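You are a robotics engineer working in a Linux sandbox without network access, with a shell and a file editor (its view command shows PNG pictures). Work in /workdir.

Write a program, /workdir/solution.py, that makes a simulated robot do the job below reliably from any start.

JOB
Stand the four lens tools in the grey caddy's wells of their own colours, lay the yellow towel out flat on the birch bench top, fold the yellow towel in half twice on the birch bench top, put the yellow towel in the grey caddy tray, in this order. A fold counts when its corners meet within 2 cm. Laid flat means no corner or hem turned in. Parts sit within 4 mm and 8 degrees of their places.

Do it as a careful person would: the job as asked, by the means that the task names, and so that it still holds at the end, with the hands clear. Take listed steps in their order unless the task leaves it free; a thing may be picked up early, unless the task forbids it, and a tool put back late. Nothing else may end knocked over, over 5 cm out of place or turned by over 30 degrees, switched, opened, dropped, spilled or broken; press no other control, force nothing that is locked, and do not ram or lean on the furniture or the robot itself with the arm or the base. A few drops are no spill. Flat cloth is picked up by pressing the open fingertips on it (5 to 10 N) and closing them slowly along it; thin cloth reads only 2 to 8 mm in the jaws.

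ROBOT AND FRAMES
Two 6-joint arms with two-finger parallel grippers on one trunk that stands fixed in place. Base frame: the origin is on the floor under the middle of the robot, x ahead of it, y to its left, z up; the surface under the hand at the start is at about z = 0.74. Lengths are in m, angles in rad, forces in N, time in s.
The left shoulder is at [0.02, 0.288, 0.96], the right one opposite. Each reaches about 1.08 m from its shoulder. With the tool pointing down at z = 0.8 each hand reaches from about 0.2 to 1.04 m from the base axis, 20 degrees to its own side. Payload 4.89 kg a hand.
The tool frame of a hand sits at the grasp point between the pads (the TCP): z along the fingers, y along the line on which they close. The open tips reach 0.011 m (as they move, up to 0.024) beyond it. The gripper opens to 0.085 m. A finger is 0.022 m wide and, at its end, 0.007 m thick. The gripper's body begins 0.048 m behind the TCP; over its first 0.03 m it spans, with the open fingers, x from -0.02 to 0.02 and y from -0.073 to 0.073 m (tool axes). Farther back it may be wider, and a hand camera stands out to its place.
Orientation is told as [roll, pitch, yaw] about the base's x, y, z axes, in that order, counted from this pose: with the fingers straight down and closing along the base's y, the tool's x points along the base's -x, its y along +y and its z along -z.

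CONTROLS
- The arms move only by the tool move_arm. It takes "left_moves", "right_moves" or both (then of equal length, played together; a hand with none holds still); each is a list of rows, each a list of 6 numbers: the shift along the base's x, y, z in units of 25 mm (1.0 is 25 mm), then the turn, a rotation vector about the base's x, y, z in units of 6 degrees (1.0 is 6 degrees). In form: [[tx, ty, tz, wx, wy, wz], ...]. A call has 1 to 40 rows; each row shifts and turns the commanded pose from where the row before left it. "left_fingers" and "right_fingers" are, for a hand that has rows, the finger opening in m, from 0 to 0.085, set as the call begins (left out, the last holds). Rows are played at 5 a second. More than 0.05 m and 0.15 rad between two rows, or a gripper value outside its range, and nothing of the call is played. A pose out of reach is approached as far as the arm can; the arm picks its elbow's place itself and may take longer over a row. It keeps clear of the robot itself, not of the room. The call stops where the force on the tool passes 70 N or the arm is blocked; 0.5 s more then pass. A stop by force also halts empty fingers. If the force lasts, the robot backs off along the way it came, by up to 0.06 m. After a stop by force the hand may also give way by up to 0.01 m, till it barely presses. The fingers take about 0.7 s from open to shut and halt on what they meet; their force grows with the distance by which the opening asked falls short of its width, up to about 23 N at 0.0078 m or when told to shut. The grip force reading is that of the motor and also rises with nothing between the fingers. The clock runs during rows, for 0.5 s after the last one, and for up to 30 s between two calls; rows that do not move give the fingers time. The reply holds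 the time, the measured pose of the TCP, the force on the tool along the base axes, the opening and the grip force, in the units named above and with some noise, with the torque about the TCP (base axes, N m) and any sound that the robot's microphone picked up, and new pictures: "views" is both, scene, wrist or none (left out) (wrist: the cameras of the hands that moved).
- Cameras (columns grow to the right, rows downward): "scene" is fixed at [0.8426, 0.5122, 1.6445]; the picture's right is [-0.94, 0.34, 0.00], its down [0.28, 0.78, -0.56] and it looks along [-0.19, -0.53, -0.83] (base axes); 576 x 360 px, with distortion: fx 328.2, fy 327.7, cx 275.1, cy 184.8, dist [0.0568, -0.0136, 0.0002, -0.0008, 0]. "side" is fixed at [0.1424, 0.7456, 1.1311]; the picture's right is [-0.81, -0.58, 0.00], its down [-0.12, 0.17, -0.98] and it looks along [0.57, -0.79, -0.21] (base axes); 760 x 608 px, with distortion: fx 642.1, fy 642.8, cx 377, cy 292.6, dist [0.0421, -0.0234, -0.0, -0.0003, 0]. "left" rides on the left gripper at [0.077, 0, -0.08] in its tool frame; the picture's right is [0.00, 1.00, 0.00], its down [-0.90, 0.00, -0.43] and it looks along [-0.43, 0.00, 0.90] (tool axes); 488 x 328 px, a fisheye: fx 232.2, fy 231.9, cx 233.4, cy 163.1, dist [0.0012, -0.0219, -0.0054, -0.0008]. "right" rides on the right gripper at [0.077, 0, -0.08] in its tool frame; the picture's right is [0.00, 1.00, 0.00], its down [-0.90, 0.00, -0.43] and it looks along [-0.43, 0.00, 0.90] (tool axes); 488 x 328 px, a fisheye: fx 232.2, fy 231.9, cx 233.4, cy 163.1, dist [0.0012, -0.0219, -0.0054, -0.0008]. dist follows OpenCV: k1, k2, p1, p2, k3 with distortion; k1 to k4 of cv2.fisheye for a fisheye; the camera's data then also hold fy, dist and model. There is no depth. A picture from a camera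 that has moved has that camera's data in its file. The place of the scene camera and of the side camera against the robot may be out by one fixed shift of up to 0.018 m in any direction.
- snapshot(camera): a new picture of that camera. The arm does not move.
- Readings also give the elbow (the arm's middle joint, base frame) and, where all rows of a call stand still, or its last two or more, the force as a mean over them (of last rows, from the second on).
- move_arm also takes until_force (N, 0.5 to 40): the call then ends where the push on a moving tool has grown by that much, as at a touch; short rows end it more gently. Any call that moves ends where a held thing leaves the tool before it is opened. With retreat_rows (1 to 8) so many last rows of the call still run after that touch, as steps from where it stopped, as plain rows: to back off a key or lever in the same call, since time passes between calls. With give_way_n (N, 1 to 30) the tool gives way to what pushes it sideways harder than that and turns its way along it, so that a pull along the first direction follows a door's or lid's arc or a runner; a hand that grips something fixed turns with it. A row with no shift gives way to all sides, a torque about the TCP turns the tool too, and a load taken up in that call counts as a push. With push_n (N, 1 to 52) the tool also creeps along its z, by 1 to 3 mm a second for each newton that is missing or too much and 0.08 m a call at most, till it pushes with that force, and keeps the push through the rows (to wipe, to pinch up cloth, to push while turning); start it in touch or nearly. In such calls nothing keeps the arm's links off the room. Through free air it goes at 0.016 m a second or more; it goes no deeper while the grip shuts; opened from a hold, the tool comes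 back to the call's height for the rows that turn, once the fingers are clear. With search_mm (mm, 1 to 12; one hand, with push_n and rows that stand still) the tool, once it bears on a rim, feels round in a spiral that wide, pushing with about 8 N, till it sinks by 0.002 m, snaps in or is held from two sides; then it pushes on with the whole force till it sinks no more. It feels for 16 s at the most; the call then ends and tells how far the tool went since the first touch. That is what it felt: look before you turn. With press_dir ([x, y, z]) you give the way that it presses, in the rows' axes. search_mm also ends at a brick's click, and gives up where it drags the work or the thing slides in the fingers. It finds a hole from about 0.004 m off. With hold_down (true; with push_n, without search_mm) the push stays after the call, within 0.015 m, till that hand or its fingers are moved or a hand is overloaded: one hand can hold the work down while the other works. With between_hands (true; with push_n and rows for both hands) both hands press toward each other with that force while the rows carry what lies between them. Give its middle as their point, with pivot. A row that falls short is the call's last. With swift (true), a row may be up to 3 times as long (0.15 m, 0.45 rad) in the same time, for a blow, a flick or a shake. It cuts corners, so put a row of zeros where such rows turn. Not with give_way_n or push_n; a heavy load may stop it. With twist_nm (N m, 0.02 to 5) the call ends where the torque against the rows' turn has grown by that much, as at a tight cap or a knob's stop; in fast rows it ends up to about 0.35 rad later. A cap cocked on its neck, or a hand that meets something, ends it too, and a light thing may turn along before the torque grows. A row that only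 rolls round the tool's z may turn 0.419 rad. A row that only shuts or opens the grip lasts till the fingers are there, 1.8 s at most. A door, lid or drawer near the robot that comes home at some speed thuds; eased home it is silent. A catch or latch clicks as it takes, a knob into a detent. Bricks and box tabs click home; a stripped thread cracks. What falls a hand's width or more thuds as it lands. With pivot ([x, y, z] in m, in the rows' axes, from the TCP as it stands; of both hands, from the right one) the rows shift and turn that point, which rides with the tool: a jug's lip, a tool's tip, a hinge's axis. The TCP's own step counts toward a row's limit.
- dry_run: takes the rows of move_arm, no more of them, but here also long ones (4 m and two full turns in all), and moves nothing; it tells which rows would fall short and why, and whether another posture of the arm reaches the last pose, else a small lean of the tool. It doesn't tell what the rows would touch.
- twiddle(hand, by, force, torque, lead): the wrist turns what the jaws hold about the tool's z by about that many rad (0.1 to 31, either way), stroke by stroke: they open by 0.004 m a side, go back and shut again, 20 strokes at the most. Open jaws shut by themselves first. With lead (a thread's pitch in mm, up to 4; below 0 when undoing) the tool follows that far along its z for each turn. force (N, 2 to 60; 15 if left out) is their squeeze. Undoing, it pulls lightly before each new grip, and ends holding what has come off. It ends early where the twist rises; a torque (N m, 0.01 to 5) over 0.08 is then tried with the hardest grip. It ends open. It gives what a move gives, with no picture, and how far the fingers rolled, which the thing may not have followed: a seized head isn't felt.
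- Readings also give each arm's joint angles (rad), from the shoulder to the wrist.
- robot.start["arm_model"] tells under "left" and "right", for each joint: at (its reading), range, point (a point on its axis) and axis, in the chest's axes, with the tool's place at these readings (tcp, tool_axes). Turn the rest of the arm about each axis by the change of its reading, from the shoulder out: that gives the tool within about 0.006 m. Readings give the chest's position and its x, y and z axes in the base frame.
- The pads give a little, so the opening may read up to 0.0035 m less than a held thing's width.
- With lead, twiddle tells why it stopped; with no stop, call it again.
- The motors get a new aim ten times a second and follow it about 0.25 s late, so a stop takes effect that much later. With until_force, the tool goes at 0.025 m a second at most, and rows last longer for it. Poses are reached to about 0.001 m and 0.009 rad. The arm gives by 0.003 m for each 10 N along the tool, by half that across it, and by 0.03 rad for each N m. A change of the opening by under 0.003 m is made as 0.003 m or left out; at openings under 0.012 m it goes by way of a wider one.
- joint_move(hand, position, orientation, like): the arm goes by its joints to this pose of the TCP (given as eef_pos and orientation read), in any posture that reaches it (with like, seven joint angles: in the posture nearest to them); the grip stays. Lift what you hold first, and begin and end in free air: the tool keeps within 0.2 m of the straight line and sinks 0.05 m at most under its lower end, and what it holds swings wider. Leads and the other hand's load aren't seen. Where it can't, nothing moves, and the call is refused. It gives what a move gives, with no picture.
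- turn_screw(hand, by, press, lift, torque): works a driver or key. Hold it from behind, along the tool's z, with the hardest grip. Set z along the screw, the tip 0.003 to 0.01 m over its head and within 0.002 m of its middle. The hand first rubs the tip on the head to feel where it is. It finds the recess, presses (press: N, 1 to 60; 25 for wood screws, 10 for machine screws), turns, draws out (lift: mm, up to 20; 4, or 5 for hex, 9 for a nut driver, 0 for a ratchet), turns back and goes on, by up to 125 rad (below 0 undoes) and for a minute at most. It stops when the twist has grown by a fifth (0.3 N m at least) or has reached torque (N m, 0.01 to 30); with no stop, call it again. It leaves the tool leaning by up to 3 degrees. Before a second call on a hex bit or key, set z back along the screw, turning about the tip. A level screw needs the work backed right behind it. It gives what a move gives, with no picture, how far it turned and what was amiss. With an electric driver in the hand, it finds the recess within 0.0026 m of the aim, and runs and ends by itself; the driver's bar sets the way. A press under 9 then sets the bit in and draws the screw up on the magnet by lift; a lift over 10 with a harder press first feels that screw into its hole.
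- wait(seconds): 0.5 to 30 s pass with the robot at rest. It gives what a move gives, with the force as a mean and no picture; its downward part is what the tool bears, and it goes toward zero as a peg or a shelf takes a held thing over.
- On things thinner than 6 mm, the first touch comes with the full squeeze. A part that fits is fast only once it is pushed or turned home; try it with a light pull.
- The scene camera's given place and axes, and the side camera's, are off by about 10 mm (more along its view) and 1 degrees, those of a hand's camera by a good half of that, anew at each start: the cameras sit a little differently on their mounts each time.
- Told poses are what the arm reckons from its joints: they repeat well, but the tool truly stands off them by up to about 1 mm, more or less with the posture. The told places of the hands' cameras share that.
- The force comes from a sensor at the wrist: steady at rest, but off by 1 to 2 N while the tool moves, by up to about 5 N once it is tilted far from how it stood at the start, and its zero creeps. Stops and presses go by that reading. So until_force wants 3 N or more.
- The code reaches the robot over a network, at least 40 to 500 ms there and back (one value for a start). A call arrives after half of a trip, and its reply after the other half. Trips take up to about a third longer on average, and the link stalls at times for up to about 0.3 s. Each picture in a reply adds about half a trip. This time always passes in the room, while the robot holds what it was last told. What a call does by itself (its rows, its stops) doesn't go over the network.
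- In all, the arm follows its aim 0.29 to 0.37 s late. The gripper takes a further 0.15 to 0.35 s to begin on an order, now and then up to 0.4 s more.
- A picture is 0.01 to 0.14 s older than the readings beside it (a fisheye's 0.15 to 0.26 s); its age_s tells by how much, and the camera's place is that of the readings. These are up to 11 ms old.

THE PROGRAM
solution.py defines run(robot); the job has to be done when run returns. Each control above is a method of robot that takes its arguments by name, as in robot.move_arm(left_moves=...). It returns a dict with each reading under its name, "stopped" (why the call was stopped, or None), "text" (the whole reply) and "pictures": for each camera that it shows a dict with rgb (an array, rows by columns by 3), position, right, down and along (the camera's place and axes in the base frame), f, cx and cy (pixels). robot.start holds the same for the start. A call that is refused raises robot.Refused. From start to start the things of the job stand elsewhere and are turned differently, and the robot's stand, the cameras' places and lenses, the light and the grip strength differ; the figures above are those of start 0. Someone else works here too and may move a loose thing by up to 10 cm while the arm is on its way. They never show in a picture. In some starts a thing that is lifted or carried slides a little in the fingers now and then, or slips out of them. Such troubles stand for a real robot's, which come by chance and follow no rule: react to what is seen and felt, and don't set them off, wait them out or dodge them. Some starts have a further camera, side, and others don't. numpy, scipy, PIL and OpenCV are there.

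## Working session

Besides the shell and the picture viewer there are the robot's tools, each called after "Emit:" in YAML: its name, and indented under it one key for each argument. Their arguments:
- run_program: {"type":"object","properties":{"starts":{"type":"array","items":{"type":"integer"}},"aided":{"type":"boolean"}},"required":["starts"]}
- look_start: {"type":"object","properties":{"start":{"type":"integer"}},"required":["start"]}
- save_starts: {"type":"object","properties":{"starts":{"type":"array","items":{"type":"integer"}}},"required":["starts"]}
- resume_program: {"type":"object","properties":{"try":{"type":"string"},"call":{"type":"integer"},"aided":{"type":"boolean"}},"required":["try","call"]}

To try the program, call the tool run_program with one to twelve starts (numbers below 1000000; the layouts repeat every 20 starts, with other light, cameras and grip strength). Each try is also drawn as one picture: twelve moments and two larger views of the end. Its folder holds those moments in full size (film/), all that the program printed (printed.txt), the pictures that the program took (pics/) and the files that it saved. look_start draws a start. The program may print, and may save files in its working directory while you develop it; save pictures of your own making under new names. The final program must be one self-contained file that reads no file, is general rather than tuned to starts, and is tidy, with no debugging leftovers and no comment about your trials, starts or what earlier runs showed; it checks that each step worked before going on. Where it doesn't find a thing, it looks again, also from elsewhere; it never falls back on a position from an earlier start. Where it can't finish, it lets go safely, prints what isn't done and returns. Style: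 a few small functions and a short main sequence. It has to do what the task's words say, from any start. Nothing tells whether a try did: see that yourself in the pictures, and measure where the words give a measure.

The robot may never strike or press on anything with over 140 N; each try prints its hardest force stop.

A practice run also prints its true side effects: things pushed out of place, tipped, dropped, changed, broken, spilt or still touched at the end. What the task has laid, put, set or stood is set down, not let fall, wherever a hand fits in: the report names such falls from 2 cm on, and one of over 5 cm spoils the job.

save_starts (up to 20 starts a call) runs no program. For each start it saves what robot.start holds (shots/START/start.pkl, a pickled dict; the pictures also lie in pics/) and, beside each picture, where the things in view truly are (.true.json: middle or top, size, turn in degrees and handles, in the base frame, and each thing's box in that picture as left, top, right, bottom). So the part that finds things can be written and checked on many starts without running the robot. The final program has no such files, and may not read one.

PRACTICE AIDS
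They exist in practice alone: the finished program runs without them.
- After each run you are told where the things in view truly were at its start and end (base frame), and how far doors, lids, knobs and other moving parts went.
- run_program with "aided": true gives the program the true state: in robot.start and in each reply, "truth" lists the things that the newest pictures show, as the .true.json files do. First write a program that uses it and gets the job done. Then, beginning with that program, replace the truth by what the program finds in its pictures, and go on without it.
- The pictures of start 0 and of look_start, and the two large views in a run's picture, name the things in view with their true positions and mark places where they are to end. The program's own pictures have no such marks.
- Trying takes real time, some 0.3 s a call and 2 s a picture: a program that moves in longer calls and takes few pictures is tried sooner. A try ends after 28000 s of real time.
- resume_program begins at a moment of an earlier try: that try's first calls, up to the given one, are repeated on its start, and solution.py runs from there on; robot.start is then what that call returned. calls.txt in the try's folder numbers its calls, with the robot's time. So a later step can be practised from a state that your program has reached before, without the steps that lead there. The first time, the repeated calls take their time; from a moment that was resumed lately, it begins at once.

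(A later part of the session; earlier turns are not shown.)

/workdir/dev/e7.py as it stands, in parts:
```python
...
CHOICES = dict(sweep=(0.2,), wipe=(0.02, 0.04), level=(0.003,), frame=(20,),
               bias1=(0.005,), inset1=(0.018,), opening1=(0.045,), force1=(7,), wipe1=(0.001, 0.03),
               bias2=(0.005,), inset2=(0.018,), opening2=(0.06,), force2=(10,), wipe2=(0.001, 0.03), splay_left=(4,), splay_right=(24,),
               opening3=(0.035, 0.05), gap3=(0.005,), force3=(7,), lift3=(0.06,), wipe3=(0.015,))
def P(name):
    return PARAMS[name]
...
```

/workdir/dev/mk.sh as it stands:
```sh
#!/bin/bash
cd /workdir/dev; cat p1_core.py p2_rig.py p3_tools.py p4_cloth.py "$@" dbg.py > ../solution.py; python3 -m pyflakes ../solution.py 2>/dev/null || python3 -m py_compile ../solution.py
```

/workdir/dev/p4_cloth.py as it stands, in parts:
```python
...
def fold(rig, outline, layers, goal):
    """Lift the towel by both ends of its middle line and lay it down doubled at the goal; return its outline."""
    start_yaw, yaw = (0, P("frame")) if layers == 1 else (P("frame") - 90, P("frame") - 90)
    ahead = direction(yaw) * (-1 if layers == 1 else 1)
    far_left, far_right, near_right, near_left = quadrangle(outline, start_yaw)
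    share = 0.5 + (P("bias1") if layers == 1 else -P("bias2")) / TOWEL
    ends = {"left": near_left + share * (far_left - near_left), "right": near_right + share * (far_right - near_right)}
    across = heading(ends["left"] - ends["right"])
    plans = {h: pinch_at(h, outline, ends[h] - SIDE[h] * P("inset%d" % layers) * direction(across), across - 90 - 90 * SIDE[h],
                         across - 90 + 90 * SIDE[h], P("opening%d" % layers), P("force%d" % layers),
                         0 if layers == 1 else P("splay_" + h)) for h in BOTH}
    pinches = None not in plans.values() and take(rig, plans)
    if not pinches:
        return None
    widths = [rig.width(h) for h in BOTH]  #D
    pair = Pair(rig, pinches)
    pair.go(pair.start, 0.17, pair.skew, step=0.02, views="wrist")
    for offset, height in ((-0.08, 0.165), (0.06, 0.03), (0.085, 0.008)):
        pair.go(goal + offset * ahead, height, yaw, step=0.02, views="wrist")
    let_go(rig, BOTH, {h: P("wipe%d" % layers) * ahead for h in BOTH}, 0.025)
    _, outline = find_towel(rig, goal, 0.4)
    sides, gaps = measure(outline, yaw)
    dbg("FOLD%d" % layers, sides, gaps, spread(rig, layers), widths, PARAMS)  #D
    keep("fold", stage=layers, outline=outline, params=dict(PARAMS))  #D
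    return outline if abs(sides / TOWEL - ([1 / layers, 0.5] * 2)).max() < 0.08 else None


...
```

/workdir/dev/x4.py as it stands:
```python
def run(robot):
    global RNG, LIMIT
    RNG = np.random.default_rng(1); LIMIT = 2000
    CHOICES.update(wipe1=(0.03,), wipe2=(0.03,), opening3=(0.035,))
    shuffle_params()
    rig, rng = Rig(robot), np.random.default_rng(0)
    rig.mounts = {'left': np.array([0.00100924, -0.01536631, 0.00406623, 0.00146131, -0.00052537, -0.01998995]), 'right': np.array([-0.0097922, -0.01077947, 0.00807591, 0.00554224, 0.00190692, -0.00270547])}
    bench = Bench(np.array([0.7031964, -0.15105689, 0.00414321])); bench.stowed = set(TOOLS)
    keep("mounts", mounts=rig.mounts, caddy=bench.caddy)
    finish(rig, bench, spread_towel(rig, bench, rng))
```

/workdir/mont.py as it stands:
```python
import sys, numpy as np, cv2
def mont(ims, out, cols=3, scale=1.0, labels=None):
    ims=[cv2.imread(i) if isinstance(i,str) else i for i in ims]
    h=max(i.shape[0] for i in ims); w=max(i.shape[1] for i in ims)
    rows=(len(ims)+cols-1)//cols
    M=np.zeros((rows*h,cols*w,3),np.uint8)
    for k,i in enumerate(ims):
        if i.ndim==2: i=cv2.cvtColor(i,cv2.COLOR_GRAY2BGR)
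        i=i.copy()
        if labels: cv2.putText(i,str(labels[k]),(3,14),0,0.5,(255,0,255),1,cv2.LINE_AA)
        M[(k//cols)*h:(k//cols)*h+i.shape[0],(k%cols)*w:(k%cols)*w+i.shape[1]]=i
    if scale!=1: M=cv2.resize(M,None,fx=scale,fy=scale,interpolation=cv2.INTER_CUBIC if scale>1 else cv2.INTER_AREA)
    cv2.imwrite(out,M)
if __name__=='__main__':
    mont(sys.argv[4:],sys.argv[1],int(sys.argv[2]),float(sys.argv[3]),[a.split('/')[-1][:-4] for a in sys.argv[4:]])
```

```bash
cd /workdir/dev; grep -E "^(ROUND|FOLD|TRAY|GIVE|   smooth|PINCH)" ../runs/021_start8/dbg.txt | cut -c1-200; sed -n '/^ROUND cover ... True/,$p' ../runs/021_start8/dbg.txt | cut -c1-250 | tail -50; sed -n '/True \[/,$p' ../runs/021_start8/dbg.txt | cut -c1-250 | tail -60; cat zoom.py
```

```text
ROUND cover 0.89 False [0.3128, 0.2733, 0.3089, 0.2816] [0.0049, 0.0047, 0.0006, 0.0049] [0.05, 0.375] {'sweep': 0.2, 'wipe': 0.04, 'level': 0.003, 'frame': 20, 'bias1': 0.005, 'inset1': 0.018, 'openi
   smooth left [(132, 0.07), (179, 0.07)]
   smooth right [(-132, 0.07), (178, 0.07)]
ROUND cover 0.88 False [0.312, 0.2726, 0.3089, 0.2819] [0.0064, 0.0034, 0.0003, 0.0051] [0.05, 0.375] {'sweep': 0.2, 'wipe': 0.04, 'level': 0.003, 'frame': 20, 'bias1': 0.005, 'inset1': 0.018, 'openin
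   smooth left [(132, 0.07), (179, 0.07), (48, 0.07), (-1, 0.07)]
   smooth right [(-132, 0.07), (178, 0.07), (-49, 0.07), (-2, 0.07)]
ROUND cover 0.99 True [0.3042, 0.3071, 0.3165, 0.3145] [0.0033, 0.0065, 0.0049, 0.002] [0.05, 0.375] {'sweep': 0.2, 'wipe': 0.04, 'level': 0.003, 'frame': 20, 'bias1': 0.005, 'inset1': 0.018, 'opening
PINCH 0 left o0.045 w0.0024/34 right o0.045 w0.0024/35
FOLD1 [0.3141, 0.1378, 0.311, 0.1627] [0.0039, 0.0119, 0.0031, 0.004] ('TRUE', [4, 46], 0.761) [0.0024, 0.0024] {'sweep': 0.2, 'wipe': 0.04, 'level': 0.003, 'frame': 20, 'bias1': 0.005, 'inset1': 0.01
PINCH 0 left o0.060 w0.0097/35 right o0.060 w0.0035/9
FOLD2 [0.1478, 0.1887, 0.1839, 0.1738] [0.0075, 0.002, 0.0449, 0.0137] ('TRUE', [25, 25, 77, 80, 81, 90], 0.782) [0.0097, 0.0035] {'sweep': 0.2, 'wipe': 0.04, 'level': 0.003, 'frame': 20, 'bias1': 0.0
ROUND cover 0.99 True [0.3042, 0.3071, 0.3165, 0.3145] [0.0033, 0.0065, 0.0049, 0.002] [0.05, 0.375] {'sweep': 0.2, 'wipe': 0.04, 'level': 0.003, 'frame': 20, 'bias1': 0.005, 'inset1': 0.018, 'opening1': 0.045, 'force1': 7, 'wipe1': 0.03, 'bias2': 0.
#40 t=373.8 r=456 17 L [0.8135, 0.3227, 0.8138] [0, 0, -94] F[-0.2, 0.1, -0.1] w0.0451/0 R [0.794, 0.0485, 0.8139] [0, 0, 86] F[0.9, 0.2, 0.0] w0.0451/0 {'views': 'wrist', 'left_fingers': 0.045, 'right_fingers': 0.045}
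   edge [-0.004, -0.001] 0.7925496592325308
   edge [-0.009, -0.005] 0.7698765423431794
#41 t=376.6 r=462 5 L [0.812, 0.32, 0.7699] [0, 0, -94] F[-0.1, 0.0, 0.3] w0.0451/0 R [0.7939, 0.0432, 0.7697] [0, 0, 86] F[0.6, -0.3, 0.8] w0.0451/0 {'views': 'wrist', 'until_force': 12}
#42 t=378.2 r=466 3 L [0.812, 0.3199, 0.7633] [0, 0, -94] F[-0.8, -0.1, 4.0] w0.0456/0 R [0.7941, 0.043, 0.7633] [0, 0, 86] F[0.4, -0.4, 3.4] w0.0456/1 {'push_n': 7, 'press_dir': [0, 0, -1]}
#43 t=381.0 r=480 3 L [0.813, 0.3198, 0.7659] [0, 0, -94] F[0.2, 0.6, 5.3] w0.0057/0 R [0.7938, 0.0428, 0.7658] [0, 0, 86] F[0.8, -0.2, 7.0] w0.0057/0 {'push_n': 7, 'press_dir': [0, 0, -1], 'left_fingers': 0.006, 'right_fingers': 0.006}
#44 t=382.4 r=486 1 L [0.813, 0.3196, 0.7657] [0, 0, -94] F[-0.4, 0.7, 7.1] w0.0024/35 R [0.7939, 0.0429, 0.7658] [0, 0, 86] F[0.7, 0.4, 6.6] w0.0024/35 {'left_fingers': 0.0, 'right_fingers': 0.0}
#45 t=383.6 r=495 2 L [0.8124, 0.3202, 0.7743] [0, 0, -94] F[-0.2, 0.1, -0.4] w0.0024/34 R [0.7934, 0.0427, 0.7728] [0, 0, 86] F[0.5, 0.4, 0.0] w0.0024/35 {'views': 'wrist'}
      towel [[0.952, 0.328, 0.741], [0.673, 0.348, 0.741], [0.654, 0.031, 0.744], [0.906, 0.027, 0.741]] 0.769 0.85
PINCH 0 left o0.045 w0.0024/34 right o0.045 w0.0024/35
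#46 t=386.4 r=511 9 L [0.8121, 0.32, 0.9334] [0, 0, -94] F[-0.5, -0.2, -0.7] w0.0024/35 R [0.7938, 0.0426, 0.9342] [0, 0, 86] F[0.2, 0.0, -0.2] w0.0024/35 {'views': 'wrist'}
      towel [[0.811, 0.331, 0.769], [0.809, 0.335, 0.767], [0.75, 0.034, 0.778], [0.819, 0.036, 0.796]] 0.924 0.12
#47 t=388.6 r=526 6 L [0.7608, 0.4072, 0.9296] [0, 0, -70] F[-0.4, -0.8, -0.5] w0.0024/35 R [0.8449, 0.145, 0.9331] [-25, 9, 108] F[-0.2, 0.5, -0.1] w0.0024/35 {'views': 'wrist'}
      towel [[0.763, 0.419, 0.765], [0.756, 0.421, 0.763], [0.816, 0.119, 0.781], [0.867, 0.136, 0.791]] 0.926 0.11
#48 t=391.6 r=556 10 L [0.6286, 0.3585, 0.7937] [0, 0, -70] F[0.2, 0.0, 0.0] w0.0024/35 R [0.7242, 0.0983, 0.7949] [0, 0, 110] F[0.9, -0.1, 0.0] w0.0024/35 {'views': 'wrist'}
      towel [[0.749, 0.413, 0.741], [0.734, 0.41, 0.741], [0.785, 0.103, 0.743], [0.824, 0.123, 0.741]] 0.787 0.41
#49 t=393.1 r=568 2 L [0.6059, 0.3507, 0.7725] [0, 0, -70] F[0.2, -0.4, 0.8] w0.0024/35 R [0.702, 0.0888, 0.773] [0, 0, 110] F[0.6, -0.3, 4.0] w0.0024/35 {'views': 'wrist'}
      towel [[0.736, 0.409, 0.742], [0.733, 0.406, 0.741], [0.771, 0.096, 0.741], [0.811, 0.114, 0.741]] 0.767 0.45
#50 t=394.6 r=582 3 L [0.5779, 0.3408, 0.772] [0, 0, -70] F[0.2, 0.2, -0.2] w0.0251/0 R [0.6732, 0.0786, 0.7716] [0, 0, 110] F[1.4, 0.6, 0.1] w0.0257/0 {'views': 'wrist', 'left_fingers': 0.025, 'right_fingers': 0.025}
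      towel [[0.729, 0.408, 0.741], [0.73, 0.404, 0.741], [0.765, 0.095, 0.741], [0.806, 0.115, 0.741]] 0.761 0.48
#51 t=396.2 r=590 3 L [0.5775, 0.3405, 0.9] [0, 0, -70] F[-0.3, 0.1, -0.6] w0.0251/0 R [0.6734, 0.0784, 0.9004] [0, 0, 110] F[0.8, 0.0, -0.6] w0.0257/0 {'views': 'wrist'}
#52 t=400.4 r=598 16 L [0.7892, 0.2499, 1.0455] [0, 12, 0] F[-1.1, 0.0, -0.1] w0.0853/0 R [0.584, -0.2502, 1.0186] [0, 0, 0] F[0.5, 0.4, -0.1] w0.0853/0 {'views': 'wrist', 'left_fingers': 0.085, 'right_fingers': 0.085}
FOLD1 [0.3141, 0.1378, 0.311, 0.1627] [0.0039, 0.0119, 0.0031, 0.004] ('TRUE', [4, 46], 0.761) [0.0024, 0.0024] {'sweep': 0.2, 'wipe': 0.04, 'level': 0.003, 'frame': 20, 'bias1': 0.005, 'inset1': 0.018, 'opening1': 0.045, 'force1': 7, 'wipe1': 0.03, 
#53 t=406.4 r=610 25 L [0.7563, 0.2605, 0.8141] [0, -4, -162] F[-0.6, -0.3, 0.1] w0.0599/0 R [0.6369, 0.2225, 0.8169] [0, -24, 17] F[0.1, 0.9, -0.1] w0.0605/0 {'views': 'wrist', 'left_fingers': 0.06, 'right_fingers': 0.06}
   edge [0.001, 0.001] 0.7408059531673888
   edge [-0.001, -0.008] 0.7378783686414679
#54 t=409.2 r=619 5 L [0.7581, 0.2614, 0.7709] [0, -4, -163] F[-0.4, 0.1, 0.1] w0.0599/0 R [0.6327, 0.2221, 0.7726] [0, -24, 18] F[0.1, 0.8, -0.1] w0.0605/0 {'views': 'wrist', 'until_force': 12}
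#55 t=410.8 r=628 3 L [0.7578, 0.2617, 0.761] [0, -4, -163] F[-1.4, -0.2, 5.3] w0.0605/1 R [0.6331, 0.2224, 0.7625] [0, -24, 18] F[0.5, 0.1, 4.0] w0.0605/0 {'push_n': 10, 'press_dir': [0, 0, -1]}
#56 t=414.7 r=651 3 L [0.7587, 0.2621, 0.7663] [0, -3, -163] F[-0.8, 1.1, 9.4] w0.0111/22 R [0.6333, 0.2236, 0.7675] [0, -25, 18] F[0.3, 2.3, 10.3] w0.0035/10 {'push_n': 10, 'press_dir': [0, 0, -1], 'left_fingers': 0.006, 'right_fingers': 0.006}
#57 t=420.5 r=685 1 L [0.7587, 0.2622, 0.7663] [0, -4, -163] F[-0.9, 1.7, 9.6] w0.0100/34 R [0.6333, 0.2236, 0.7675] [0, -25, 18] F[-0.2, 2.2, 10.2] w0.0035/9 {'left_fingers': 0.0, 'right_fingers': 0.0}
#58 t=421.7 r=693 2 L [0.7578, 0.2616, 0.773] [0, -4, -163] F[-0.5, -0.2, -0.3] w0.0097/35 R [0.6332, 0.2226, 0.7728] [0, -24, 18] F[0.7, 0.4, -1.0] w0.0035/9 {'views': 'wrist'}
      towel [[0.737, 0.385, 0.741], [0.738, 0.379, 0.741], [0.762, 0.115, 0.741], [0.804, 0.136, 0.741]] 0.774 0.42
PINCH 0 left o0.060 w0.0097/35 right o0.060 w0.0035/9
#59 t=424.5 r=713 9 L [0.7577, 0.2614, 0.9349] [0, -4, -163] F[-0.6, -0.2, -0.3] w0.0097/35 R [0.6329, 0.2216, 0.9365] [0, -24, 17] F[0.0, 0.7, -1.2] w0.0035/9 {'views': 'wrist'}
      towel [[0.757, 0.282, 0.785], [0.718, 0.247, 0.753], [0.677, 0.221, 0.752], [0.761, 0.252, 0.773]] 0.935 0.09
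#60 t=426.6 r=727 6 L [0.8133, 0.3449, 0.9297] [0, -4, -160] F[-0.7, -0.3, -0.2] w0.0097/35 R [0.6899, 0.2994, 0.9312] [0, -24, 20] F[0.0, 1.1, -0.4] w0.0035/9 {'views': 'wrist'}
      towel [[0.809, 0.37, 0.781], [0.767, 0.333, 0.746], [0.733, 0.296, 0.744], [0.812, 0.338, 0.768]] 0.93 0.11
#61 t=429.6 r=743 10 L [0.8615, 0.2139, 0.7948] [0, -4, -160] F[-0.2, 0.1, 0.0] w0.0097/34 R [0.7398, 0.1689, 0.796] [0, -24, 20] F[0.5, 1.1, -0.4] w0.0032/9 {'views': 'wrist'}
      towel [[0.828, 0.334, 0.741], [0.768, 0.34, 0.741], [0.75, 0.301, 0.744], [0.832, 0.285, 0.751]] 0.796 0.24
#62 t=431.0 r=753 2 L [0.8706, 0.1899, 0.7729] [0, -4, -160] F[-0.5, 0.1, -0.2] w0.0097/35 R [0.7464, 0.1453, 0.7741] [0, -24, 20] F[0.8, 1.0, -0.4] w0.0035/9 {'views': 'wrist'}
      towel [[0.835, 0.314, 0.741], [0.771, 0.326, 0.741], [0.752, 0.296, 0.744], [0.831, 0.278, 0.745]] 0.779 0.25
#63 t=432.6 r=763 3 L [0.8802, 0.1618, 0.7726] [0, -4, -160] F[-0.8, -0.2, 0.3] w0.0243/0 R [0.757, 0.1168, 0.7745] [0, -24, 20] F[0.2, 1.3, -0.7] w0.0257/0 {'views': 'wrist', 'left_fingers': 0.025, 'right_fingers': 0.025}
      towel [[0.846, 0.297, 0.741], [0.769, 0.318, 0.741], [0.757, 0.297, 0.741], [0.833, 0.277, 0.747]] 0.783 0.28
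#64 t=434.2 r=770 3 L [0.8807, 0.1618, 0.8998] [0, -4, -160] F[-0.3, -0.3, -0.5] w0.0243/0 R [0.757, 0.1166, 0.9002] [0, -24, 20] F[0.1, 0.7, -1.1] w0.0257/0 {'views': 'wrist'}
      towel [[0.846, 0.298, 0.741], [0.768, 0.319, 0.741], [0.756, 0.297, 0.741], [0.833, 0.278, 0.749]] 0.782 0.28
#65 t=439.6 r=778 22 L [0.8228, 0.25, 1.0482] [0, 9, 0] F[-0.5, -0.5, 0.0] w0.0853/0 R [0.633, -0.2488, 1.0197] [0, 0, 0] F[0.9, -0.4, 0.2] w0.0848/0 {'views': 'wrist', 'left_fingers': 0.085, 'right_fingers': 0.085}
FOLD2 [0.1478, 0.1887, 0.1839, 0.1738] [0.0075, 0.002, 0.0449, 0.0137] ('TRUE', [25, 25, 77, 80, 81, 90], 0.782) [0.0097, 0.0035] {'sweep': 0.2, 'wipe': 0.04, 'level': 0.003, 'frame': 20, 'bias1': 0.005, 'inset1': 0.018, 'opening1': 0.045, 'force1': 
import sys,pickle; sys.path.insert(0,'..')
from mont import *
# zoom.py cols scale run:cam:n1,n2 ... (crop round the fingertips)
ims=[];lab=[]
for a in sys.argv[3:]:
    run,cam,ns=a.split(':'); ns=[int(n) for n in ns.split(',')] if '-' not in ns else range(int(ns.split('-')[0]),int(ns.split('-')[1])+1)
    r,s=run.split('.')
    for e in pickle.load(open(f'../runs/{r}_start{s}/log.pkl','rb')):
        if e['tag']=='pic' and e['n'] in ns:
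            for c in cam.split(','):
                if c in e['st']['pictures']:
                    im=e['st']['pictures'][c]['rgb'][...,::-1][140:260,160:310]
                    im=(255*(im/255.)**0.7).astype(np.uint8)
                    ims.append(cv2.resize(im,None,fx=float(sys.argv[2]),fy=float(sys.argv[2]),interpolation=cv2.INTER_CUBIC)); lab.append(f"{s} #{e['n']} {c[0]}")
mont(ims,'/tmp/a.png',int(sys.argv[1]),1,lab)
```

```bash
cd /workdir/dev; cat show.py; cat > seq.py <<'E'
import sys,pickle; sys.path.insert(0,'..')
from mont import *
# seq.py cols scale RUN.START:cams:n1-n2 (whole pictures)
ims=[];lab=[]
for a in sys.argv[3:]:
    run,cam,ns=a.split(':'); ns=[int(n) for n in ns.split(',')] if '-' not in ns else range(int(ns.split('-')[0]),int(ns.split('-')[1])+1)
    r,s=run.split('.')
    for e in pickle.load(open(f'../runs/{r}_start{s}/log.pkl','rb')):
        if e['tag']=='pic' and e['n'] in ns:
            for c in cam.split(','):
                if c in e['st']['pictures']:
                    im=e['st']['pictures'][c]['rgb'][...,::-1][20:328,60:420]
                    im=(255*(im/255.)**0.8).astype(np.uint8)
                    ims.append(cv2.resize(im,None,fx=float(sys.argv[2]),fy=float(sys.argv[2]),interpolation=cv2.INTER_CUBIC)); lab.append(f"{s} #{e['n']} {c[0]}")
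mont(ims,'/tmp/a.png',int(sys.argv[1]),1,lab)
E
python3 seq.py 4 1.1 021.8:left:39,52,65 021.8:right:45,46,48,50,53,58,59,61,63
```

```text
import sys,pickle; sys.path.insert(0,'..')
from mont import *
# show.py cols scale run:cam:n1,n2 ...
ims=[];lab=[]
for a in sys.argv[3:]:
    run,cam,ns=a.split(':'); ns=[int(n) for n in ns.split(',')] if '-' not in ns else range(int(ns.split('-')[0]),int(ns.split('-')[1])+1)
    r,s=run.split('.')
    for e in pickle.load(open(f'../runs/{r}_start{s}/log.pkl','rb')):
        if e['tag']=='pic' and e['n'] in ns:
            for c in cam.split(','):
                if c in e['st']['pictures']:
                    im=e['st']['pictures'][c]['rgb'][...,::-1]
                    ims.append(cv2.resize(im,(488,int(488*im.shape[0]/im.shape[1]))) if im.shape[1]!=488 else im); lab.append(f"{s} #{e['n']} {c[0]}")
mont(ims,'/tmp/a.png',int(sys.argv[1]),float(sys.argv[2]),lab)
```

View /tmp/a.png

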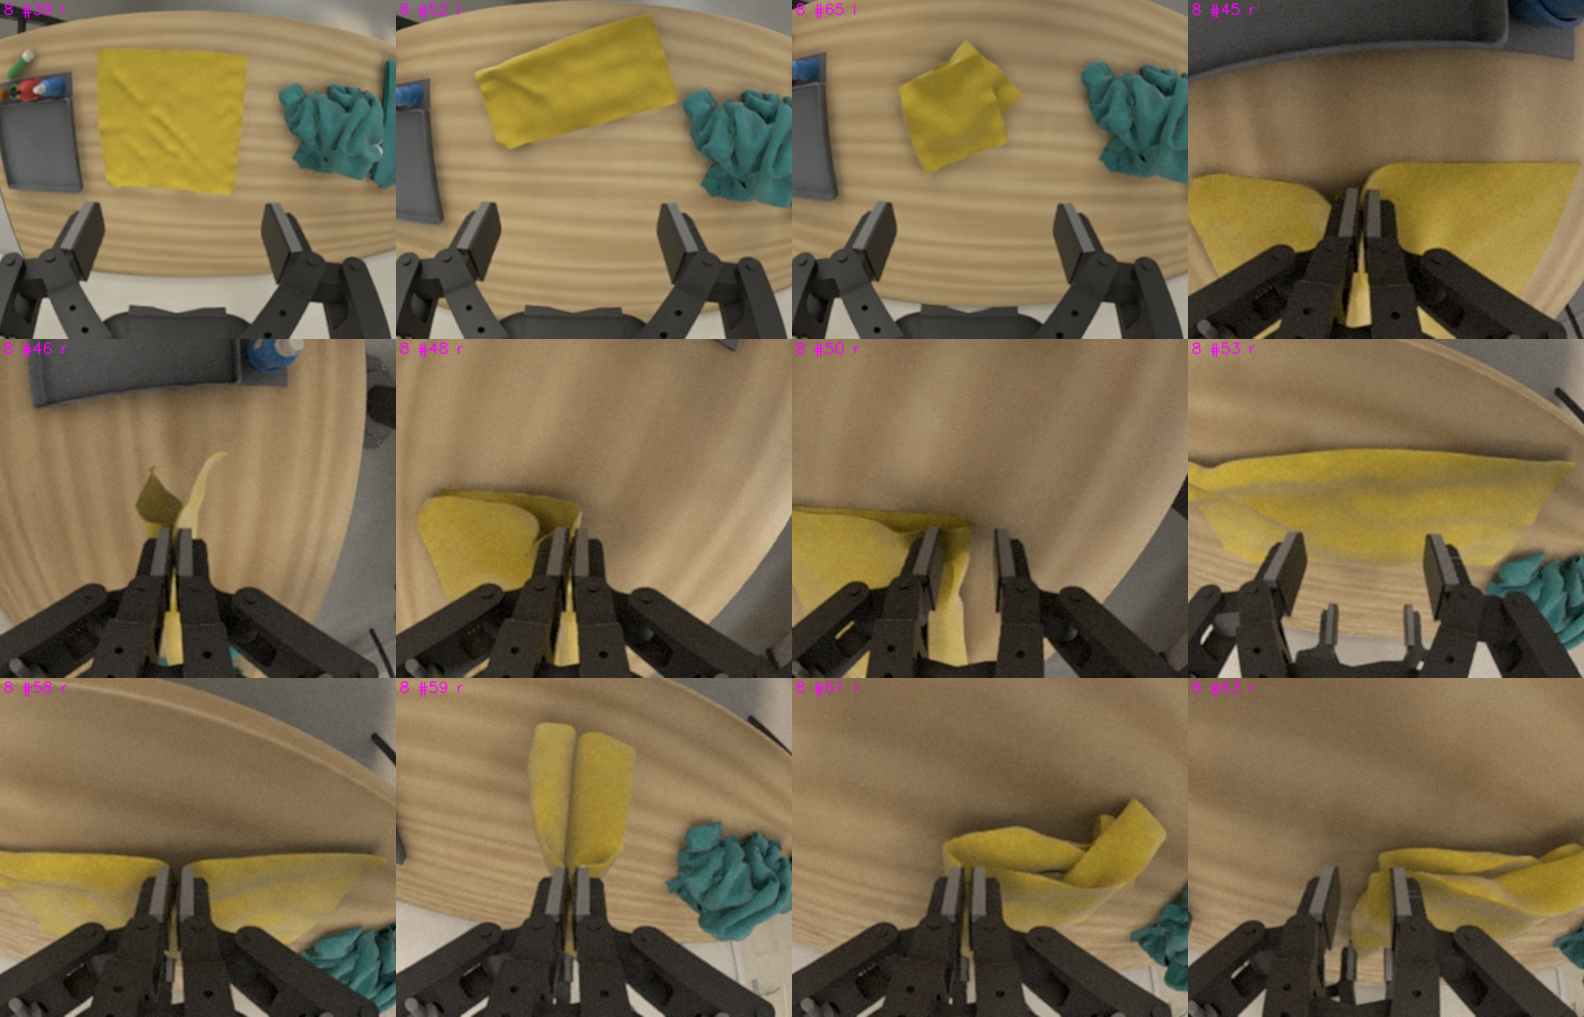

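```bash
cd /workdir/dev; sed -n '1,/True \[/p' ../runs/021_start8/dbg.txt | cut -c1-220 | tail -48; python3 - <<'E'
import pickle,numpy as np
S={}; exec(open('/workdir/solution.py').read().split('import pickle as _pickle')[0],S)
L=pickle.load(open('/workdir/runs/021_start8/log.pkl','rb'))
for e in L:
    if e['tag']=='round': print(S['quadrangle'](e['outline']).round(3).tolist())
    if e['tag']=='fold': print(S['quadrangle'](e['outline'],20).round(3).tolist())
E
```

```text
      towel [[0.868, 0.329, 0.757], [0.629, 0.34, 0.741], [0.633, 0.027, 0.744], [0.873, 0.044, 0.756]] 0.763 0.86
#6 t=266.4 r=55 17 L [0.6986, 0.2501, 0.8127] [0, 0, -91] F[0.0, -0.2, -0.4] w0.0000/28 {'left_fingers': 0.0}
#7 t=270.8 r=73 17 L [0.593, 0.2521, 0.8044] [0, 0, -91] F[-0.2, 0.4, -0.2] w0.0000/28 {'views': 'wrist'}
      towel [[0.868, 0.329, 0.757], [0.629, 0.341, 0.741], [0.633, 0.027, 0.744], [0.873, 0.044, 0.756]] 0.763 0.86
#8 t=272.3 r=79 3 L [0.5933, 0.2523, 0.9044] [0, 0, -91] F[-0.3, -0.2, 0.0] w0.0000/28 R [0.7482, 0.0833, 0.8607] [0, 0, 0] F[-0.3, -0.8, -0.9] w0.0305/0 {}
   smooth right [(-132, 0.07), (178, 0.07)]
#9 t=276.1 r=87 15 L [0.7482, 0.2832, 0.7736] [0, 0, 0] F[-0.3, -0.1, 0.2] w0.0300/0 R [0.6695, 0.0326, 0.8832] [0, 0, 0] F[0.4, 0.0, -0.7] w0.0000/26 {'left_fingers': 0.03, 'right_fingers': 0.0}
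#10 t=277.7 r=92 4 L [0.7483, 0.2832, 0.7649] [0, 0, 0] F[-2.2, 0.3, 8.4] w0.0300/0 {'push_n': 8, 'press_dir': [0, 0, -1], 'hold_down': True}
#11 t=279.8 r=101 6 R [0.68, 0.0853, 0.8146] [0, 0, -42] F[-0.1, -1.0, 0.1] w0.0000/26 {'right_fingers': 0.0}
#12 t=284.0 r=119 17 R [0.6097, 0.0061, 0.8037] [0, 0, -42] F[0.4, -0.6, -0.7] w0.0000/26 {'views': 'wrist'}
      towel [[0.868, 0.329, 0.757], [0.629, 0.34, 0.741], [0.633, 0.027, 0.744], [0.873, 0.044, 0.756]] 0.763 0.86
#13 t=288.1 r=136 16 R [0.7011, 0.1201, 0.8136] [0, 0, 88] F[-0.2, -0.8, -0.5] w0.0000/26 {'right_fingers': 0.0}
#14 t=292.3 r=156 17 R [0.5965, 0.1239, 0.8044] [0, 0, 88] F[-0.2, -0.2, -0.9] w0.0000/26 {'views': 'wrist'}
#15 t=293.8 r=162 3 L [0.7486, 0.2833, 0.8608] [0, 0, 0] F[-0.3, 0.2, -0.6] w0.0300/0 R [0.5963, 0.1236, 0.9036] [0, 0, 88] F[0.3, -0.3, -0.6] w0.0000/27 {}
#16 t=297.2 r=172 13 L [0.7623, 0.2237, 1.1684] [0, 6, 0] F[-0.5, -0.2, 0.0] w0.0853/0 R [0.6033, -0.2501, 1.0211] [0, 0, 0] F[0.1, -0.3, -0.7] w0.0853/0 {'views': 'wrist', 'left_fingers': 0.085, 'right_fingers': 0.085}
      towel [[0.868, 0.329, 0.756], [0.629, 0.34, 0.741], [0.633, 0.027, 0.744], [0.873, 0.044, 0.756]] 0.763 0.86
ROUND cover 0.88 False [0.312, 0.2726, 0.3089, 0.2819] [0.0064, 0.0034, 0.0003, 0.0051] [0.05, 0.375] {'sweep': 0.2, 'wipe': 0.04, 'level': 0.003, 'frame': 20, 'bias1': 0.005, 'inset1': 0.018, 'opening1': 0.045, 'force1'
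   smooth left [(132, 0.07), (179, 0.07), (48, 0.07), (-1, 0.07)]
#17 t=300.7 r=176 12 L [0.6691, 0.3343, 0.8848] [0, 0, 0] F[-0.4, -0.1, -0.1] w0.0000/28 R [0.7478, 0.0839, 0.7741] [0, 0, 0] F[0.0, -0.5, -0.3] w0.0300/0 {'right_fingers': 0.03, 'left_fingers': 0.0}
#18 t=302.3 r=181 4 R [0.7484, 0.0837, 0.7647] [0, 0, 0] F[-1.3, -1.1, 7.9] w0.0300/0 {'push_n': 8, 'press_dir': [0, 0, -1], 'hold_down': True}
#19 t=304.5 r=191 6 L [0.6724, 0.289, 0.8137] [0, 0, 42] F[-0.4, 0.1, 0.1] w0.0000/28 {'left_fingers': 0.0}
#20 t=309.0 r=214 17 L [0.6026, 0.3678, 0.8044] [0, 0, 42] F[-0.4, -0.1, -0.2] w0.0000/28 {'views': 'wrist'}
      towel [[0.868, 0.329, 0.757], [0.629, 0.341, 0.741], [0.633, 0.027, 0.744], [0.873, 0.044, 0.756]] 0.763 0.86
#21 t=313.3 r=230 17 L [0.6981, 0.2503, 0.8144] [0, 0, -91] F[-0.6, -0.3, -0.1] w0.0000/28 {'left_fingers': 0.0}
#22 t=317.5 r=249 17 L [0.5926, 0.2528, 0.8044] [0, 0, -91] F[-0.6, 0.0, -0.5] w0.0000/28 {'views': 'wrist'}
      towel [[0.867, 0.329, 0.756], [0.629, 0.341, 0.741], [0.633, 0.027, 0.744], [0.873, 0.044, 0.756]] 0.763 0.86
#23 t=319.6 r=258 6 L [0.8606, 0.2836, 0.8142] [0, 0, -43] F[-0.1, -0.4, -0.3] w0.0000/28 {'left_fingers': 0.0}
#24 t=323.8 r=279 17 L [0.9311, 0.3615, 0.804] [0, 0, -43] F[-0.3, 0.1, -0.6] w0.0000/28 {'views': 'wrist'}
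      towel [[0.921, 0.345, 0.765], [0.635, 0.343, 0.741], [0.634, 0.03, 0.744], [0.881, 0.059, 0.756]] 0.765 0.89
#25 t=325.9 r=289 6 L [0.8372, 0.2472, 0.8142] [0, 0, -91] F[0.0, 0.2, 0.2] w0.0000/28 {'left_fingers': 0.0}
#26 t=330.1 r=309 17 L [0.943, 0.2453, 0.8038] [0, 0, -91] F[-0.3, 0.1, -0.3] w0.0000/28 {'views': 'wrist'}
      towel [[0.965, 0.329, 0.741], [0.652, 0.346, 0.741], [0.633, 0.035, 0.744], [0.942, 0.04, 0.741]] 0.755 0.96
#27 t=331.6 r=313 3 L [0.9426, 0.2459, 0.904] [0, 0, -91] F[-0.6, -0.2, 0.4] w0.0000/28 R [0.7476, 0.0832, 0.8599] [0, 0, 0] F[-0.8, -0.1, -0.5] w0.0300/0 {}
   smooth right [(-132, 0.07), (178, 0.07), (-49, 0.07), (-2, 0.07)]
#28 t=335.4 r=319 15 L [0.7486, 0.2829, 0.773] [0, 0, 0] F[-0.4, 0.1, 0.0] w0.0300/0 R [0.6686, 0.0344, 0.8842] [0, 0, 0] F[-0.1, 0.0, -0.2] w0.0000/28 {'left_fingers': 0.03, 'right_fingers': 0.0}
#29 t=337.0 r=323 4 L [0.749, 0.2826, 0.7649] [0, 0, 0] F[-2.4, 0.1, 9.1] w0.0300/0 {'push_n': 8, 'press_dir': [0, 0, -1], 'hold_down': True}
#30 t=339.0 r=331 6 R [0.6801, 0.0844, 0.8138] [0, 0, -42] F[0.2, -0.3, -0.2] w0.0000/27 {'right_fingers': 0.0}
#31 t=343.2 r=348 17 R [0.6098, 0.007, 0.8043] [0, 0, -42] F[0.2, -0.1, -0.9] w0.0000/27 {'views': 'wrist'}
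      towel [[0.965, 0.329, 0.741], [0.652, 0.346, 0.741], [0.632, 0.034, 0.743], [0.942, 0.04, 0.741]] 0.754 0.96
#32 t=347.3 r=364 16 R [0.7015, 0.1214, 0.8143] [0, 1, 88] F[-0.2, -0.1, -0.1] w0.0000/28 {'right_fingers': 0.0}
#33 t=351.5 r=383 17 R [0.596, 0.1241, 0.8043] [0, 0, 88] F[0.2, -0.4, -0.9] w0.0000/28 {'views': 'wrist'}
#34 t=353.6 r=392 6 R [0.8559, 0.0732, 0.816] [0, -12, 41] F[0.0, 0.8, -0.2] w0.0000/28 {'right_fingers': 0.0}
#35 t=357.8 r=409 17 R [0.9252, -0.0053, 0.8056] [-1, -12, 41] F[0.3, 0.5, -1.3] w0.0000/28 {'views': 'wrist'}
#36 t=360.1 r=418 7 R [0.8246, 0.1089, 0.8192] [-29, -17, 92] F[0.1, 1.2, -1.2] w0.0000/28 {'right_fingers': 0.0}
#37 t=364.3 r=435 17 R [0.931, 0.1063, 0.8094] [-28, -18, 92] F[0.5, 1.5, -2.0] w0.0000/28 {'views': 'wrist'}
#38 t=365.8 r=440 3 L [0.7484, 0.2827, 0.8606] [0, 0, 0] F[-0.5, 0.1, -0.7] w0.0300/0 R [0.931, 0.1059, 0.9084] [-28, -18, 92] F[0.2, 1.3, -1.5] w0.0000/28 {}
#39 t=369.4 r=447 14 L [0.7623, 0.2238, 1.1696] [0, 6, 0] F[-0.8, 0.0, 0.1] w0.0853/0 R [0.6034, -0.2504, 1.0202] [0, 0, 0] F[0.6, -0.2, -0.7] w0.0853/0 {'views': 'wrist', 'left_fingers': 0.085, 'right_fingers': 0.085}
ROUND cover 0.99 True [0.3042, 0.3071, 0.3165, 0.3145] [0.0033, 0.0065, 0.0049, 0.002] [0.05, 0.375] {'sweep': 0.2, 'wipe': 0.04, 'level': 0.003, 'frame': 20, 'bias1': 0.005, 'inset1': 0.018, 'opening1': 0.045, 'force1':
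[[0.908, 0.336], [0.907, 0.023], [0.634, 0.033], [0.626, 0.341]]
[[0.908, 0.336], [0.906, 0.024], [0.633, 0.033], [0.626, 0.342]]
[[0.966, 0.333], [0.941, 0.03], [0.634, 0.031], [0.652, 0.347]]
[[0.73, 0.412], [0.817, 0.11], [0.686, 0.07], [0.576, 0.361]]
[[0.841, 0.312], [0.908, 0.152], [0.765, 0.116], [0.661, 0.274]]
```

```bash
cd /workdir/dev; python3 - <<'E'
def sub(f,a,b):
    s=open(f).read(); assert s.count(a)==1,(f,a); open(f,'w').write(s.replace(a,b))
sub('p4_cloth.py','''P("inset%d" % layers)''','''P("inset1" if layers == 1 else "inset_" + h)''')
sub('e7.py','bias1=(0.005,)','bias1=(0.0,)')
sub('e7.py','bias2=(0.005,), inset2=(0.018,), opening2=(0.06,)','bias2=(0.0,), inset_left=(0.026,), inset_right=(0.028,), opening2=(0.045,)')
sub('e7.py','splay_right=(24,)','splay_right=(28,)')
E
./mk.sh e7.py x4.py
```

```text
(no output)
```

Emit:
resume_program:
  try: "021_start8"
  call: 135
  aided: true

```text
start 8: the program ran to its end; ended at 446 s after 27 calls; force stops 0; side effects: none; picture: runs/022_start8/film.png
truly, at the start (base frame, m): blue spray bottle middle [0.616, -0.183, 0.787], turned 16.0 degrees; red blower middle [0.58, 0.147, 0.796], turned 15.0 degrees; green swab tube middle [0.636, -0.287, 0.78], turned -158.0 degrees; orange brush middle [0.598, -0.082, 0.781], turned -56.0 degrees; yellow towel middle [0.769, 0.212, 0.759], its own corners [[0.795, 0.225, 0.745], [0.88, 0.221, 0.757], [0.708, 0.121, 0.741], [0.648, 0.191, 0.741]], 26% lying open; birch bench top top [0.902, 0.35, 0.74], turned -90.0 degrees; grey caddy tray top [0.845, -0.15, 0.744], turned -90.0 degrees; grey caddy middle [0.817, -0.15, 0.753], turned -90.0 degrees; teal t-shirt middle [0.792, 0.563, 0.784], its own corners (two of the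 hem, then the upper outer ends) [[0.698, 0.555, 0.743], [0.802, 0.581, 0.742], [0.711, 0.434, 0.752], [0.723, 0.622, 0.741]], the middle of its top edge [0.902, 0.531, 0.745], 12% lying open
truly, at the end (base frame, m): blue spray bottle middle [0.704, -0.067, 0.791], turned 16.0 degrees; red blower middle [0.705, -0.127, 0.8], turned -30.0 degrees; green swab tube middle [0.642, -0.171, 0.753], turned -147.0 degrees; orange brush middle [0.704, -0.237, 0.785], turned -63.0 degrees; yellow towel middle [0.75, 0.219, 0.753], its own corners [[0.866, 0.31, 0.741], [0.669, 0.3, 0.741], [0.679, 0.211, 0.741], [0.814, 0.285, 0.743]], 34% lying open; birch bench top top [0.902, 0.35, 0.74], turned -90.0 degrees; grey caddy tray top [0.845, -0.15, 0.744], turned -90.0 degrees; grey caddy middle [0.817, -0.15, 0.753], turned -90.0 degrees; teal t-shirt middle [0.792, 0.563, 0.784], its own corners (two of the hem, then the upper outer ends) [[0.698, 0.555, 0.743], [0.802, 0.581, 0.742], [0.711, 0.434, 0.752], [0.723, 0.622, 0.741]], the middle of its top edge [0.902, 0.531, 0.745], 12% lying open
```

```bash
cd /workdir/dev; grep -vE "^(ROUND)" ../runs/022_start8/dbg.txt | cut -c1-230
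```

```text
#1 t=371.0 r=3 3 L [0.7685, 0.1891, 1.1686] [0, 6, 0] F[-0.4, 0.6, -0.1] w0.0853/0 R [0.6088, -0.2492, 1.0197] [0, 0, 0] F[-0.1, -0.3, 0.1] w0.0853/0 {'views': 'wrist', 'left_fingers': 0.085, 'right_fingers': 0.085}
      towel [[0.965, 0.329, 0.741], [0.652, 0.346, 0.741], [0.632, 0.034, 0.743], [0.942, 0.04, 0.741]] 0.754 0.97
#2 t=375.5 r=9 17 L [0.8086, 0.3222, 0.8137] [0, 0, -94] F[-0.6, -0.2, 0.0] w0.0451/0 R [0.7891, 0.0476, 0.8146] [0, 0, 86] F[0.5, 0.0, -0.3] w0.0451/0 {'views': 'wrist', 'left_fingers': 0.045, 'right_fingers': 0.045}
   edge [-0.003, -0.002] 0.7849599591575265
   edge [-0.006, -0.005] 0.7992256575625297
#3 t=378.3 r=14 5 L [0.8079, 0.3206, 0.7707] [0, 0, -94] F[-0.4, -0.2, -0.2] w0.0451/0 R [0.7883, 0.043, 0.7705] [0, 0, 86] F[0.5, -0.1, 0.1] w0.0451/0 {'views': 'wrist', 'until_force': 12}
#4 t=379.9 r=17 3 L [0.8079, 0.3205, 0.7635] [0, 0, -94] F[-1.0, 0.4, 4.0] w0.0456/0 R [0.7881, 0.043, 0.7632] [0, 0, 86] F[0.0, -0.7, 3.0] w0.0451/0 {'push_n': 7, 'press_dir': [0, 0, -1]}
#5 t=382.7 r=26 3 L [0.8083, 0.3201, 0.7658] [0, 0, -94] F[-0.2, 0.7, 7.1] w0.0041/6 R [0.7884, 0.0435, 0.7657] [0, 0, 86] F[1.1, 0.8, 6.8] w0.0067/2 {'push_n': 7, 'press_dir': [0, 0, -1], 'left_fingers': 0.006, 'right_fingers': 0
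#6 t=388.5 r=44 1 L [0.8083, 0.3201, 0.7658] [0, 0, -94] F[0.0, 0.8, 7.3] w0.0041/5 R [0.7889, 0.0436, 0.7656] [0, 0, 86] F[1.7, 1.1, 6.3] w0.0024/30 {'left_fingers': 0.0, 'right_fingers': 0.0}
#7 t=390.3 r=52 2 L [0.8076, 0.3198, 0.7737] [0, 0, -94] F[-0.2, -0.8, -0.1] w0.0024/35 R [0.7876, 0.043, 0.773] [0, 0, 86] F[0.7, -0.2, 0.0] w0.0024/30 {'views': 'wrist'}
      towel [[0.937, 0.343, 0.741], [0.669, 0.347, 0.741], [0.649, 0.034, 0.744], [0.923, 0.034, 0.741]] 0.764 0.88
PINCH 0 left o0.045 w0.0024/35 right o0.045 w0.0024/30
#8 t=393.1 r=62 9 L [0.8071, 0.3211, 0.9339] [0, 0, -94] F[-0.5, -0.1, -1.0] w0.0024/35 R [0.7887, 0.0429, 0.9347] [0, 0, 86] F[0.6, -0.3, -0.6] w0.0024/30 {'views': 'wrist'}
      towel [[0.803, 0.345, 0.773], [0.802, 0.337, 0.771], [0.755, 0.031, 0.773], [0.788, 0.04, 0.773]] 0.925 0.12
#9 t=395.4 r=74 6 L [0.7614, 0.407, 0.9292] [0, 0, -70] F[-0.6, -0.2, -0.4] w0.0024/35 R [0.8452, 0.1456, 0.9335] [-25, 9, 108] F[-0.3, 1.2, 0.0] w0.0024/30 {'views': 'wrist'}
      towel [[0.76, 0.428, 0.768], [0.753, 0.417, 0.763], [0.839, 0.119, 0.776], [0.869, 0.141, 0.778]] 0.927 0.13
#10 t=398.3 r=99 10 L [0.6292, 0.3586, 0.7946] [0, 0, -70] F[-0.4, -0.1, 0.2] w0.0024/35 R [0.7242, 0.0977, 0.7944] [0, 0, 110] F[0.8, 0.1, -0.4] w0.0024/30 {'views': 'wrist'}
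      towel [[0.743, 0.419, 0.753], [0.727, 0.409, 0.742], [0.813, 0.117, 0.741], [0.829, 0.137, 0.741]] 0.785 0.44
#11 t=399.7 r=110 2 L [0.6059, 0.3507, 0.772] [0, 0, -70] F[0.2, -0.2, 1.2] w0.0024/35 R [0.7005, 0.0896, 0.7724] [0, 0, 110] F[1.5, 0.0, 1.3] w0.0024/30 {'views': 'wrist'}
      towel [[0.722, 0.421, 0.751], [0.726, 0.409, 0.743], [0.803, 0.112, 0.741], [0.827, 0.134, 0.741]] 0.763 0.48
#12 t=401.3 r=121 3 L [0.5776, 0.3408, 0.7718] [0, 0, -70] F[0.0, -0.1, 0.2] w0.0251/0 R [0.6729, 0.0793, 0.772] [0, 0, 110] F[1.2, 0.0, -0.4] w0.0257/0 {'views': 'wrist', 'left_fingers': 0.025, 'right_fingers': 0.025}
      towel [[0.706, 0.421, 0.741], [0.709, 0.409, 0.742], [0.797, 0.115, 0.741], [0.823, 0.134, 0.741]] 0.756 0.5
#13 t=402.9 r=127 3 L [0.5776, 0.3406, 0.9002] [0, 0, -70] F[-0.1, 0.3, -0.3] w0.0251/0 R [0.6727, 0.0791, 0.8997] [0, 0, 110] F[0.7, -0.1, -0.3] w0.0257/0 {'views': 'wrist'}
      towel [[0.706, 0.421, 0.741], [0.709, 0.409, 0.742], [0.797, 0.115, 0.741], [0.822, 0.135, 0.741]] 0.757 0.5
#14 t=407.1 r=133 16 L [0.789, 0.2495, 1.0458] [0, 12, 0] F[-0.8, 0.1, -0.1] w0.0853/0 R [0.5831, -0.2502, 1.0204] [0, 0, 0] F[0.5, 0.6, 0.3] w0.0853/0 {'views': 'wrist', 'left_fingers': 0.085, 'right_fingers': 0.085}
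FOLD1 [0.3222, 0.15, 0.3174, 0.1613] [0.0075, 0.0093, 0.0019, 0.0123] ('TRUE', [12, 32], 0.757) [0.0024, 0.0024] {'sweep': 0.2, 'wipe': 0.04, 'level': 0.003, 'frame': 20, 'bias1': 0.0, 'inset1': 0.018, 'opening1': 0.045, 'force1':
#15 t=412.9 r=140 24 L [0.7489, 0.2671, 0.8154] [0, -4, -155] F[-0.7, 0.1, 0.0] w0.0451/0 R [0.6436, 0.2206, 0.8165] [0, -28, 25] F[0.0, 1.1, -0.4] w0.0451/0 {'views': 'wrist', 'left_fingers': 0.045, 'right_fingers': 0.045}
   edge [0.004, -0.008] 0.7618191530899078
   edge [0.007, 0.004] 0.795847210432054
#16 t=415.7 r=146 5 L [0.7488, 0.2672, 0.7702] [0, -4, -155] F[-0.7, -0.4, 0.1] w0.0451/0 R [0.6504, 0.2223, 0.7725] [0, -28, 25] F[0.2, 1.5, -0.6] w0.0451/0 {'views': 'wrist', 'until_force': 12}
#17 t=417.3 r=151 3 L [0.7494, 0.2671, 0.7644] [0, -4, -155] F[-3.3, -1.0, 12.6] w0.0459/2 R [0.651, 0.2225, 0.7657] [0, -28, 25] F[-0.2, 0.1, 10.3] w0.0456/2 {'push_n': 10, 'press_dir': [0, 0, -1]}
#18 t=420.1 r=166 3 L [0.7493, 0.2678, 0.7673] [0, -4, -155] F[-1.0, 2.0, 9.8] w0.0049/3 R [0.6518, 0.2224, 0.7677] [0, -28, 24] F[2.2, -0.5, 9.4] w0.0065/2 {'push_n': 10, 'press_dir': [0, 0, -1], 'left_fingers': 0.006, 'right_fin
#19 t=425.9 r=198 1 L [0.7493, 0.2679, 0.7673] [0, -4, -155] F[-1.2, 1.9, 10.1] w0.0049/4 R [0.6515, 0.2228, 0.7679] [0, -28, 24] F[1.8, -0.2, 9.4] w0.0019/31 {'left_fingers': 0.0, 'right_fingers': 0.0}
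#20 t=427.7 r=208 2 L [0.7485, 0.2673, 0.7746] [0, -4, -156] F[-0.8, 0.0, -0.6] w0.0024/34 R [0.6507, 0.2229, 0.7734] [0, -28, 24] F[0.1, 1.5, -0.7] w0.0019/31 {'views': 'wrist'}
      towel [[0.739, 0.397, 0.744], [0.73, 0.394, 0.741], [0.786, 0.127, 0.741], [0.812, 0.151, 0.741]] 0.768 0.43
PINCH 0 left o0.045 w0.0024/34 right o0.045 w0.0019/31
#21 t=430.5 r=223 9 L [0.7484, 0.2674, 0.9343] [0, -4, -155] F[-0.9, 0.0, -0.4] w0.0024/35 R [0.6508, 0.2223, 0.9362] [0, -28, 25] F[0.5, 1.4, -1.1] w0.0019/31 {'views': 'wrist'}
      towel [[0.791, 0.312, 0.808], [0.639, 0.291, 0.741], [0.679, 0.207, 0.741], [0.747, 0.267, 0.776]] 0.928 0.16
#22 t=432.5 r=234 5 L [0.8009, 0.3406, 0.9301] [0, -4, -160] F[-0.7, -0.3, 0.2] w0.0024/35 R [0.7008, 0.3054, 0.9321] [0, -28, 20] F[0.2, 0.6, -0.6] w0.0019/31 {'views': 'wrist'}
      towel [[0.846, 0.384, 0.805], [0.664, 0.345, 0.741], [0.668, 0.226, 0.741], [0.8, 0.34, 0.772]] 0.924 0.17
#23 t=435.7 r=254 10 L [0.8503, 0.2097, 0.7946] [0, -4, -160] F[-0.7, -0.2, 0.0] w0.0024/34 R [0.7494, 0.1721, 0.7957] [0, -28, 20] F[0.0, 0.9, -0.7] w0.0019/31 {'views': 'wrist'}
      towel [[0.868, 0.328, 0.741], [0.673, 0.331, 0.741], [0.675, 0.21, 0.741], [0.816, 0.292, 0.747]] 0.795 0.3
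#24 t=437.1 r=264 2 L [0.8586, 0.1859, 0.7739] [0, -4, -160] F[-0.5, 0.3, 1.3] w0.0024/34 R [0.7575, 0.1491, 0.7745] [0, -28, 20] F[0.2, 1.5, 0.8] w0.0019/32 {'views': 'wrist'}
      towel [[0.866, 0.317, 0.741], [0.669, 0.302, 0.741], [0.678, 0.21, 0.741], [0.814, 0.285, 0.743]] 0.795 0.32
#25 t=438.7 r=273 3 L [0.8683, 0.1574, 0.7733] [0, -4, -160] F[-0.9, -0.1, -0.6] w0.0257/0 R [0.7677, 0.1202, 0.7738] [0, -28, 20] F[-0.1, 1.5, -0.3] w0.0251/0 {'views': 'wrist', 'left_fingers': 0.025, 'right_fingers': 0.025}
      towel [[0.866, 0.31, 0.741], [0.67, 0.3, 0.741], [0.679, 0.211, 0.741], [0.814, 0.284, 0.743]] 0.794 0.35
#26 t=440.3 r=281 3 L [0.868, 0.1576, 0.8996] [0, -4, -160] F[-0.4, 0.4, -0.8] w0.0251/0 R [0.7679, 0.1204, 0.8999] [0, -28, 20] F[-0.2, 1.5, -0.5] w0.0251/0 {'views': 'wrist'}
      towel [[0.866, 0.31, 0.741], [0.669, 0.3, 0.741], [0.679, 0.211, 0.741], [0.814, 0.285, 0.743]] 0.79 0.34
#27 t=445.7 r=289 22 L [0.8217, 0.2496, 1.0479] [0, 9, 0] F[-0.7, -0.3, -0.3] w0.0853/0 R [0.6338, -0.2491, 1.0203] [0, 0, 0] F[0.8, -0.2, -0.3] w0.0853/0 {'views': 'wrist', 'left_fingers': 0.085, 'right_fingers': 0.085}
FOLD2 [0.2179, 0.1648, 0.2397, 0.1564] [0.0189, 0.0349, 0.0243, 0.0024] ('TRUE', [58, 90, 146, 154, 197, 212], 0.79) [0.0024, 0.0019] {'sweep': 0.2, 'wipe': 0.04, 'level': 0.003, 'frame': 20, 'bias1': 0.0, 'inset1': 0.018, 'openin
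```

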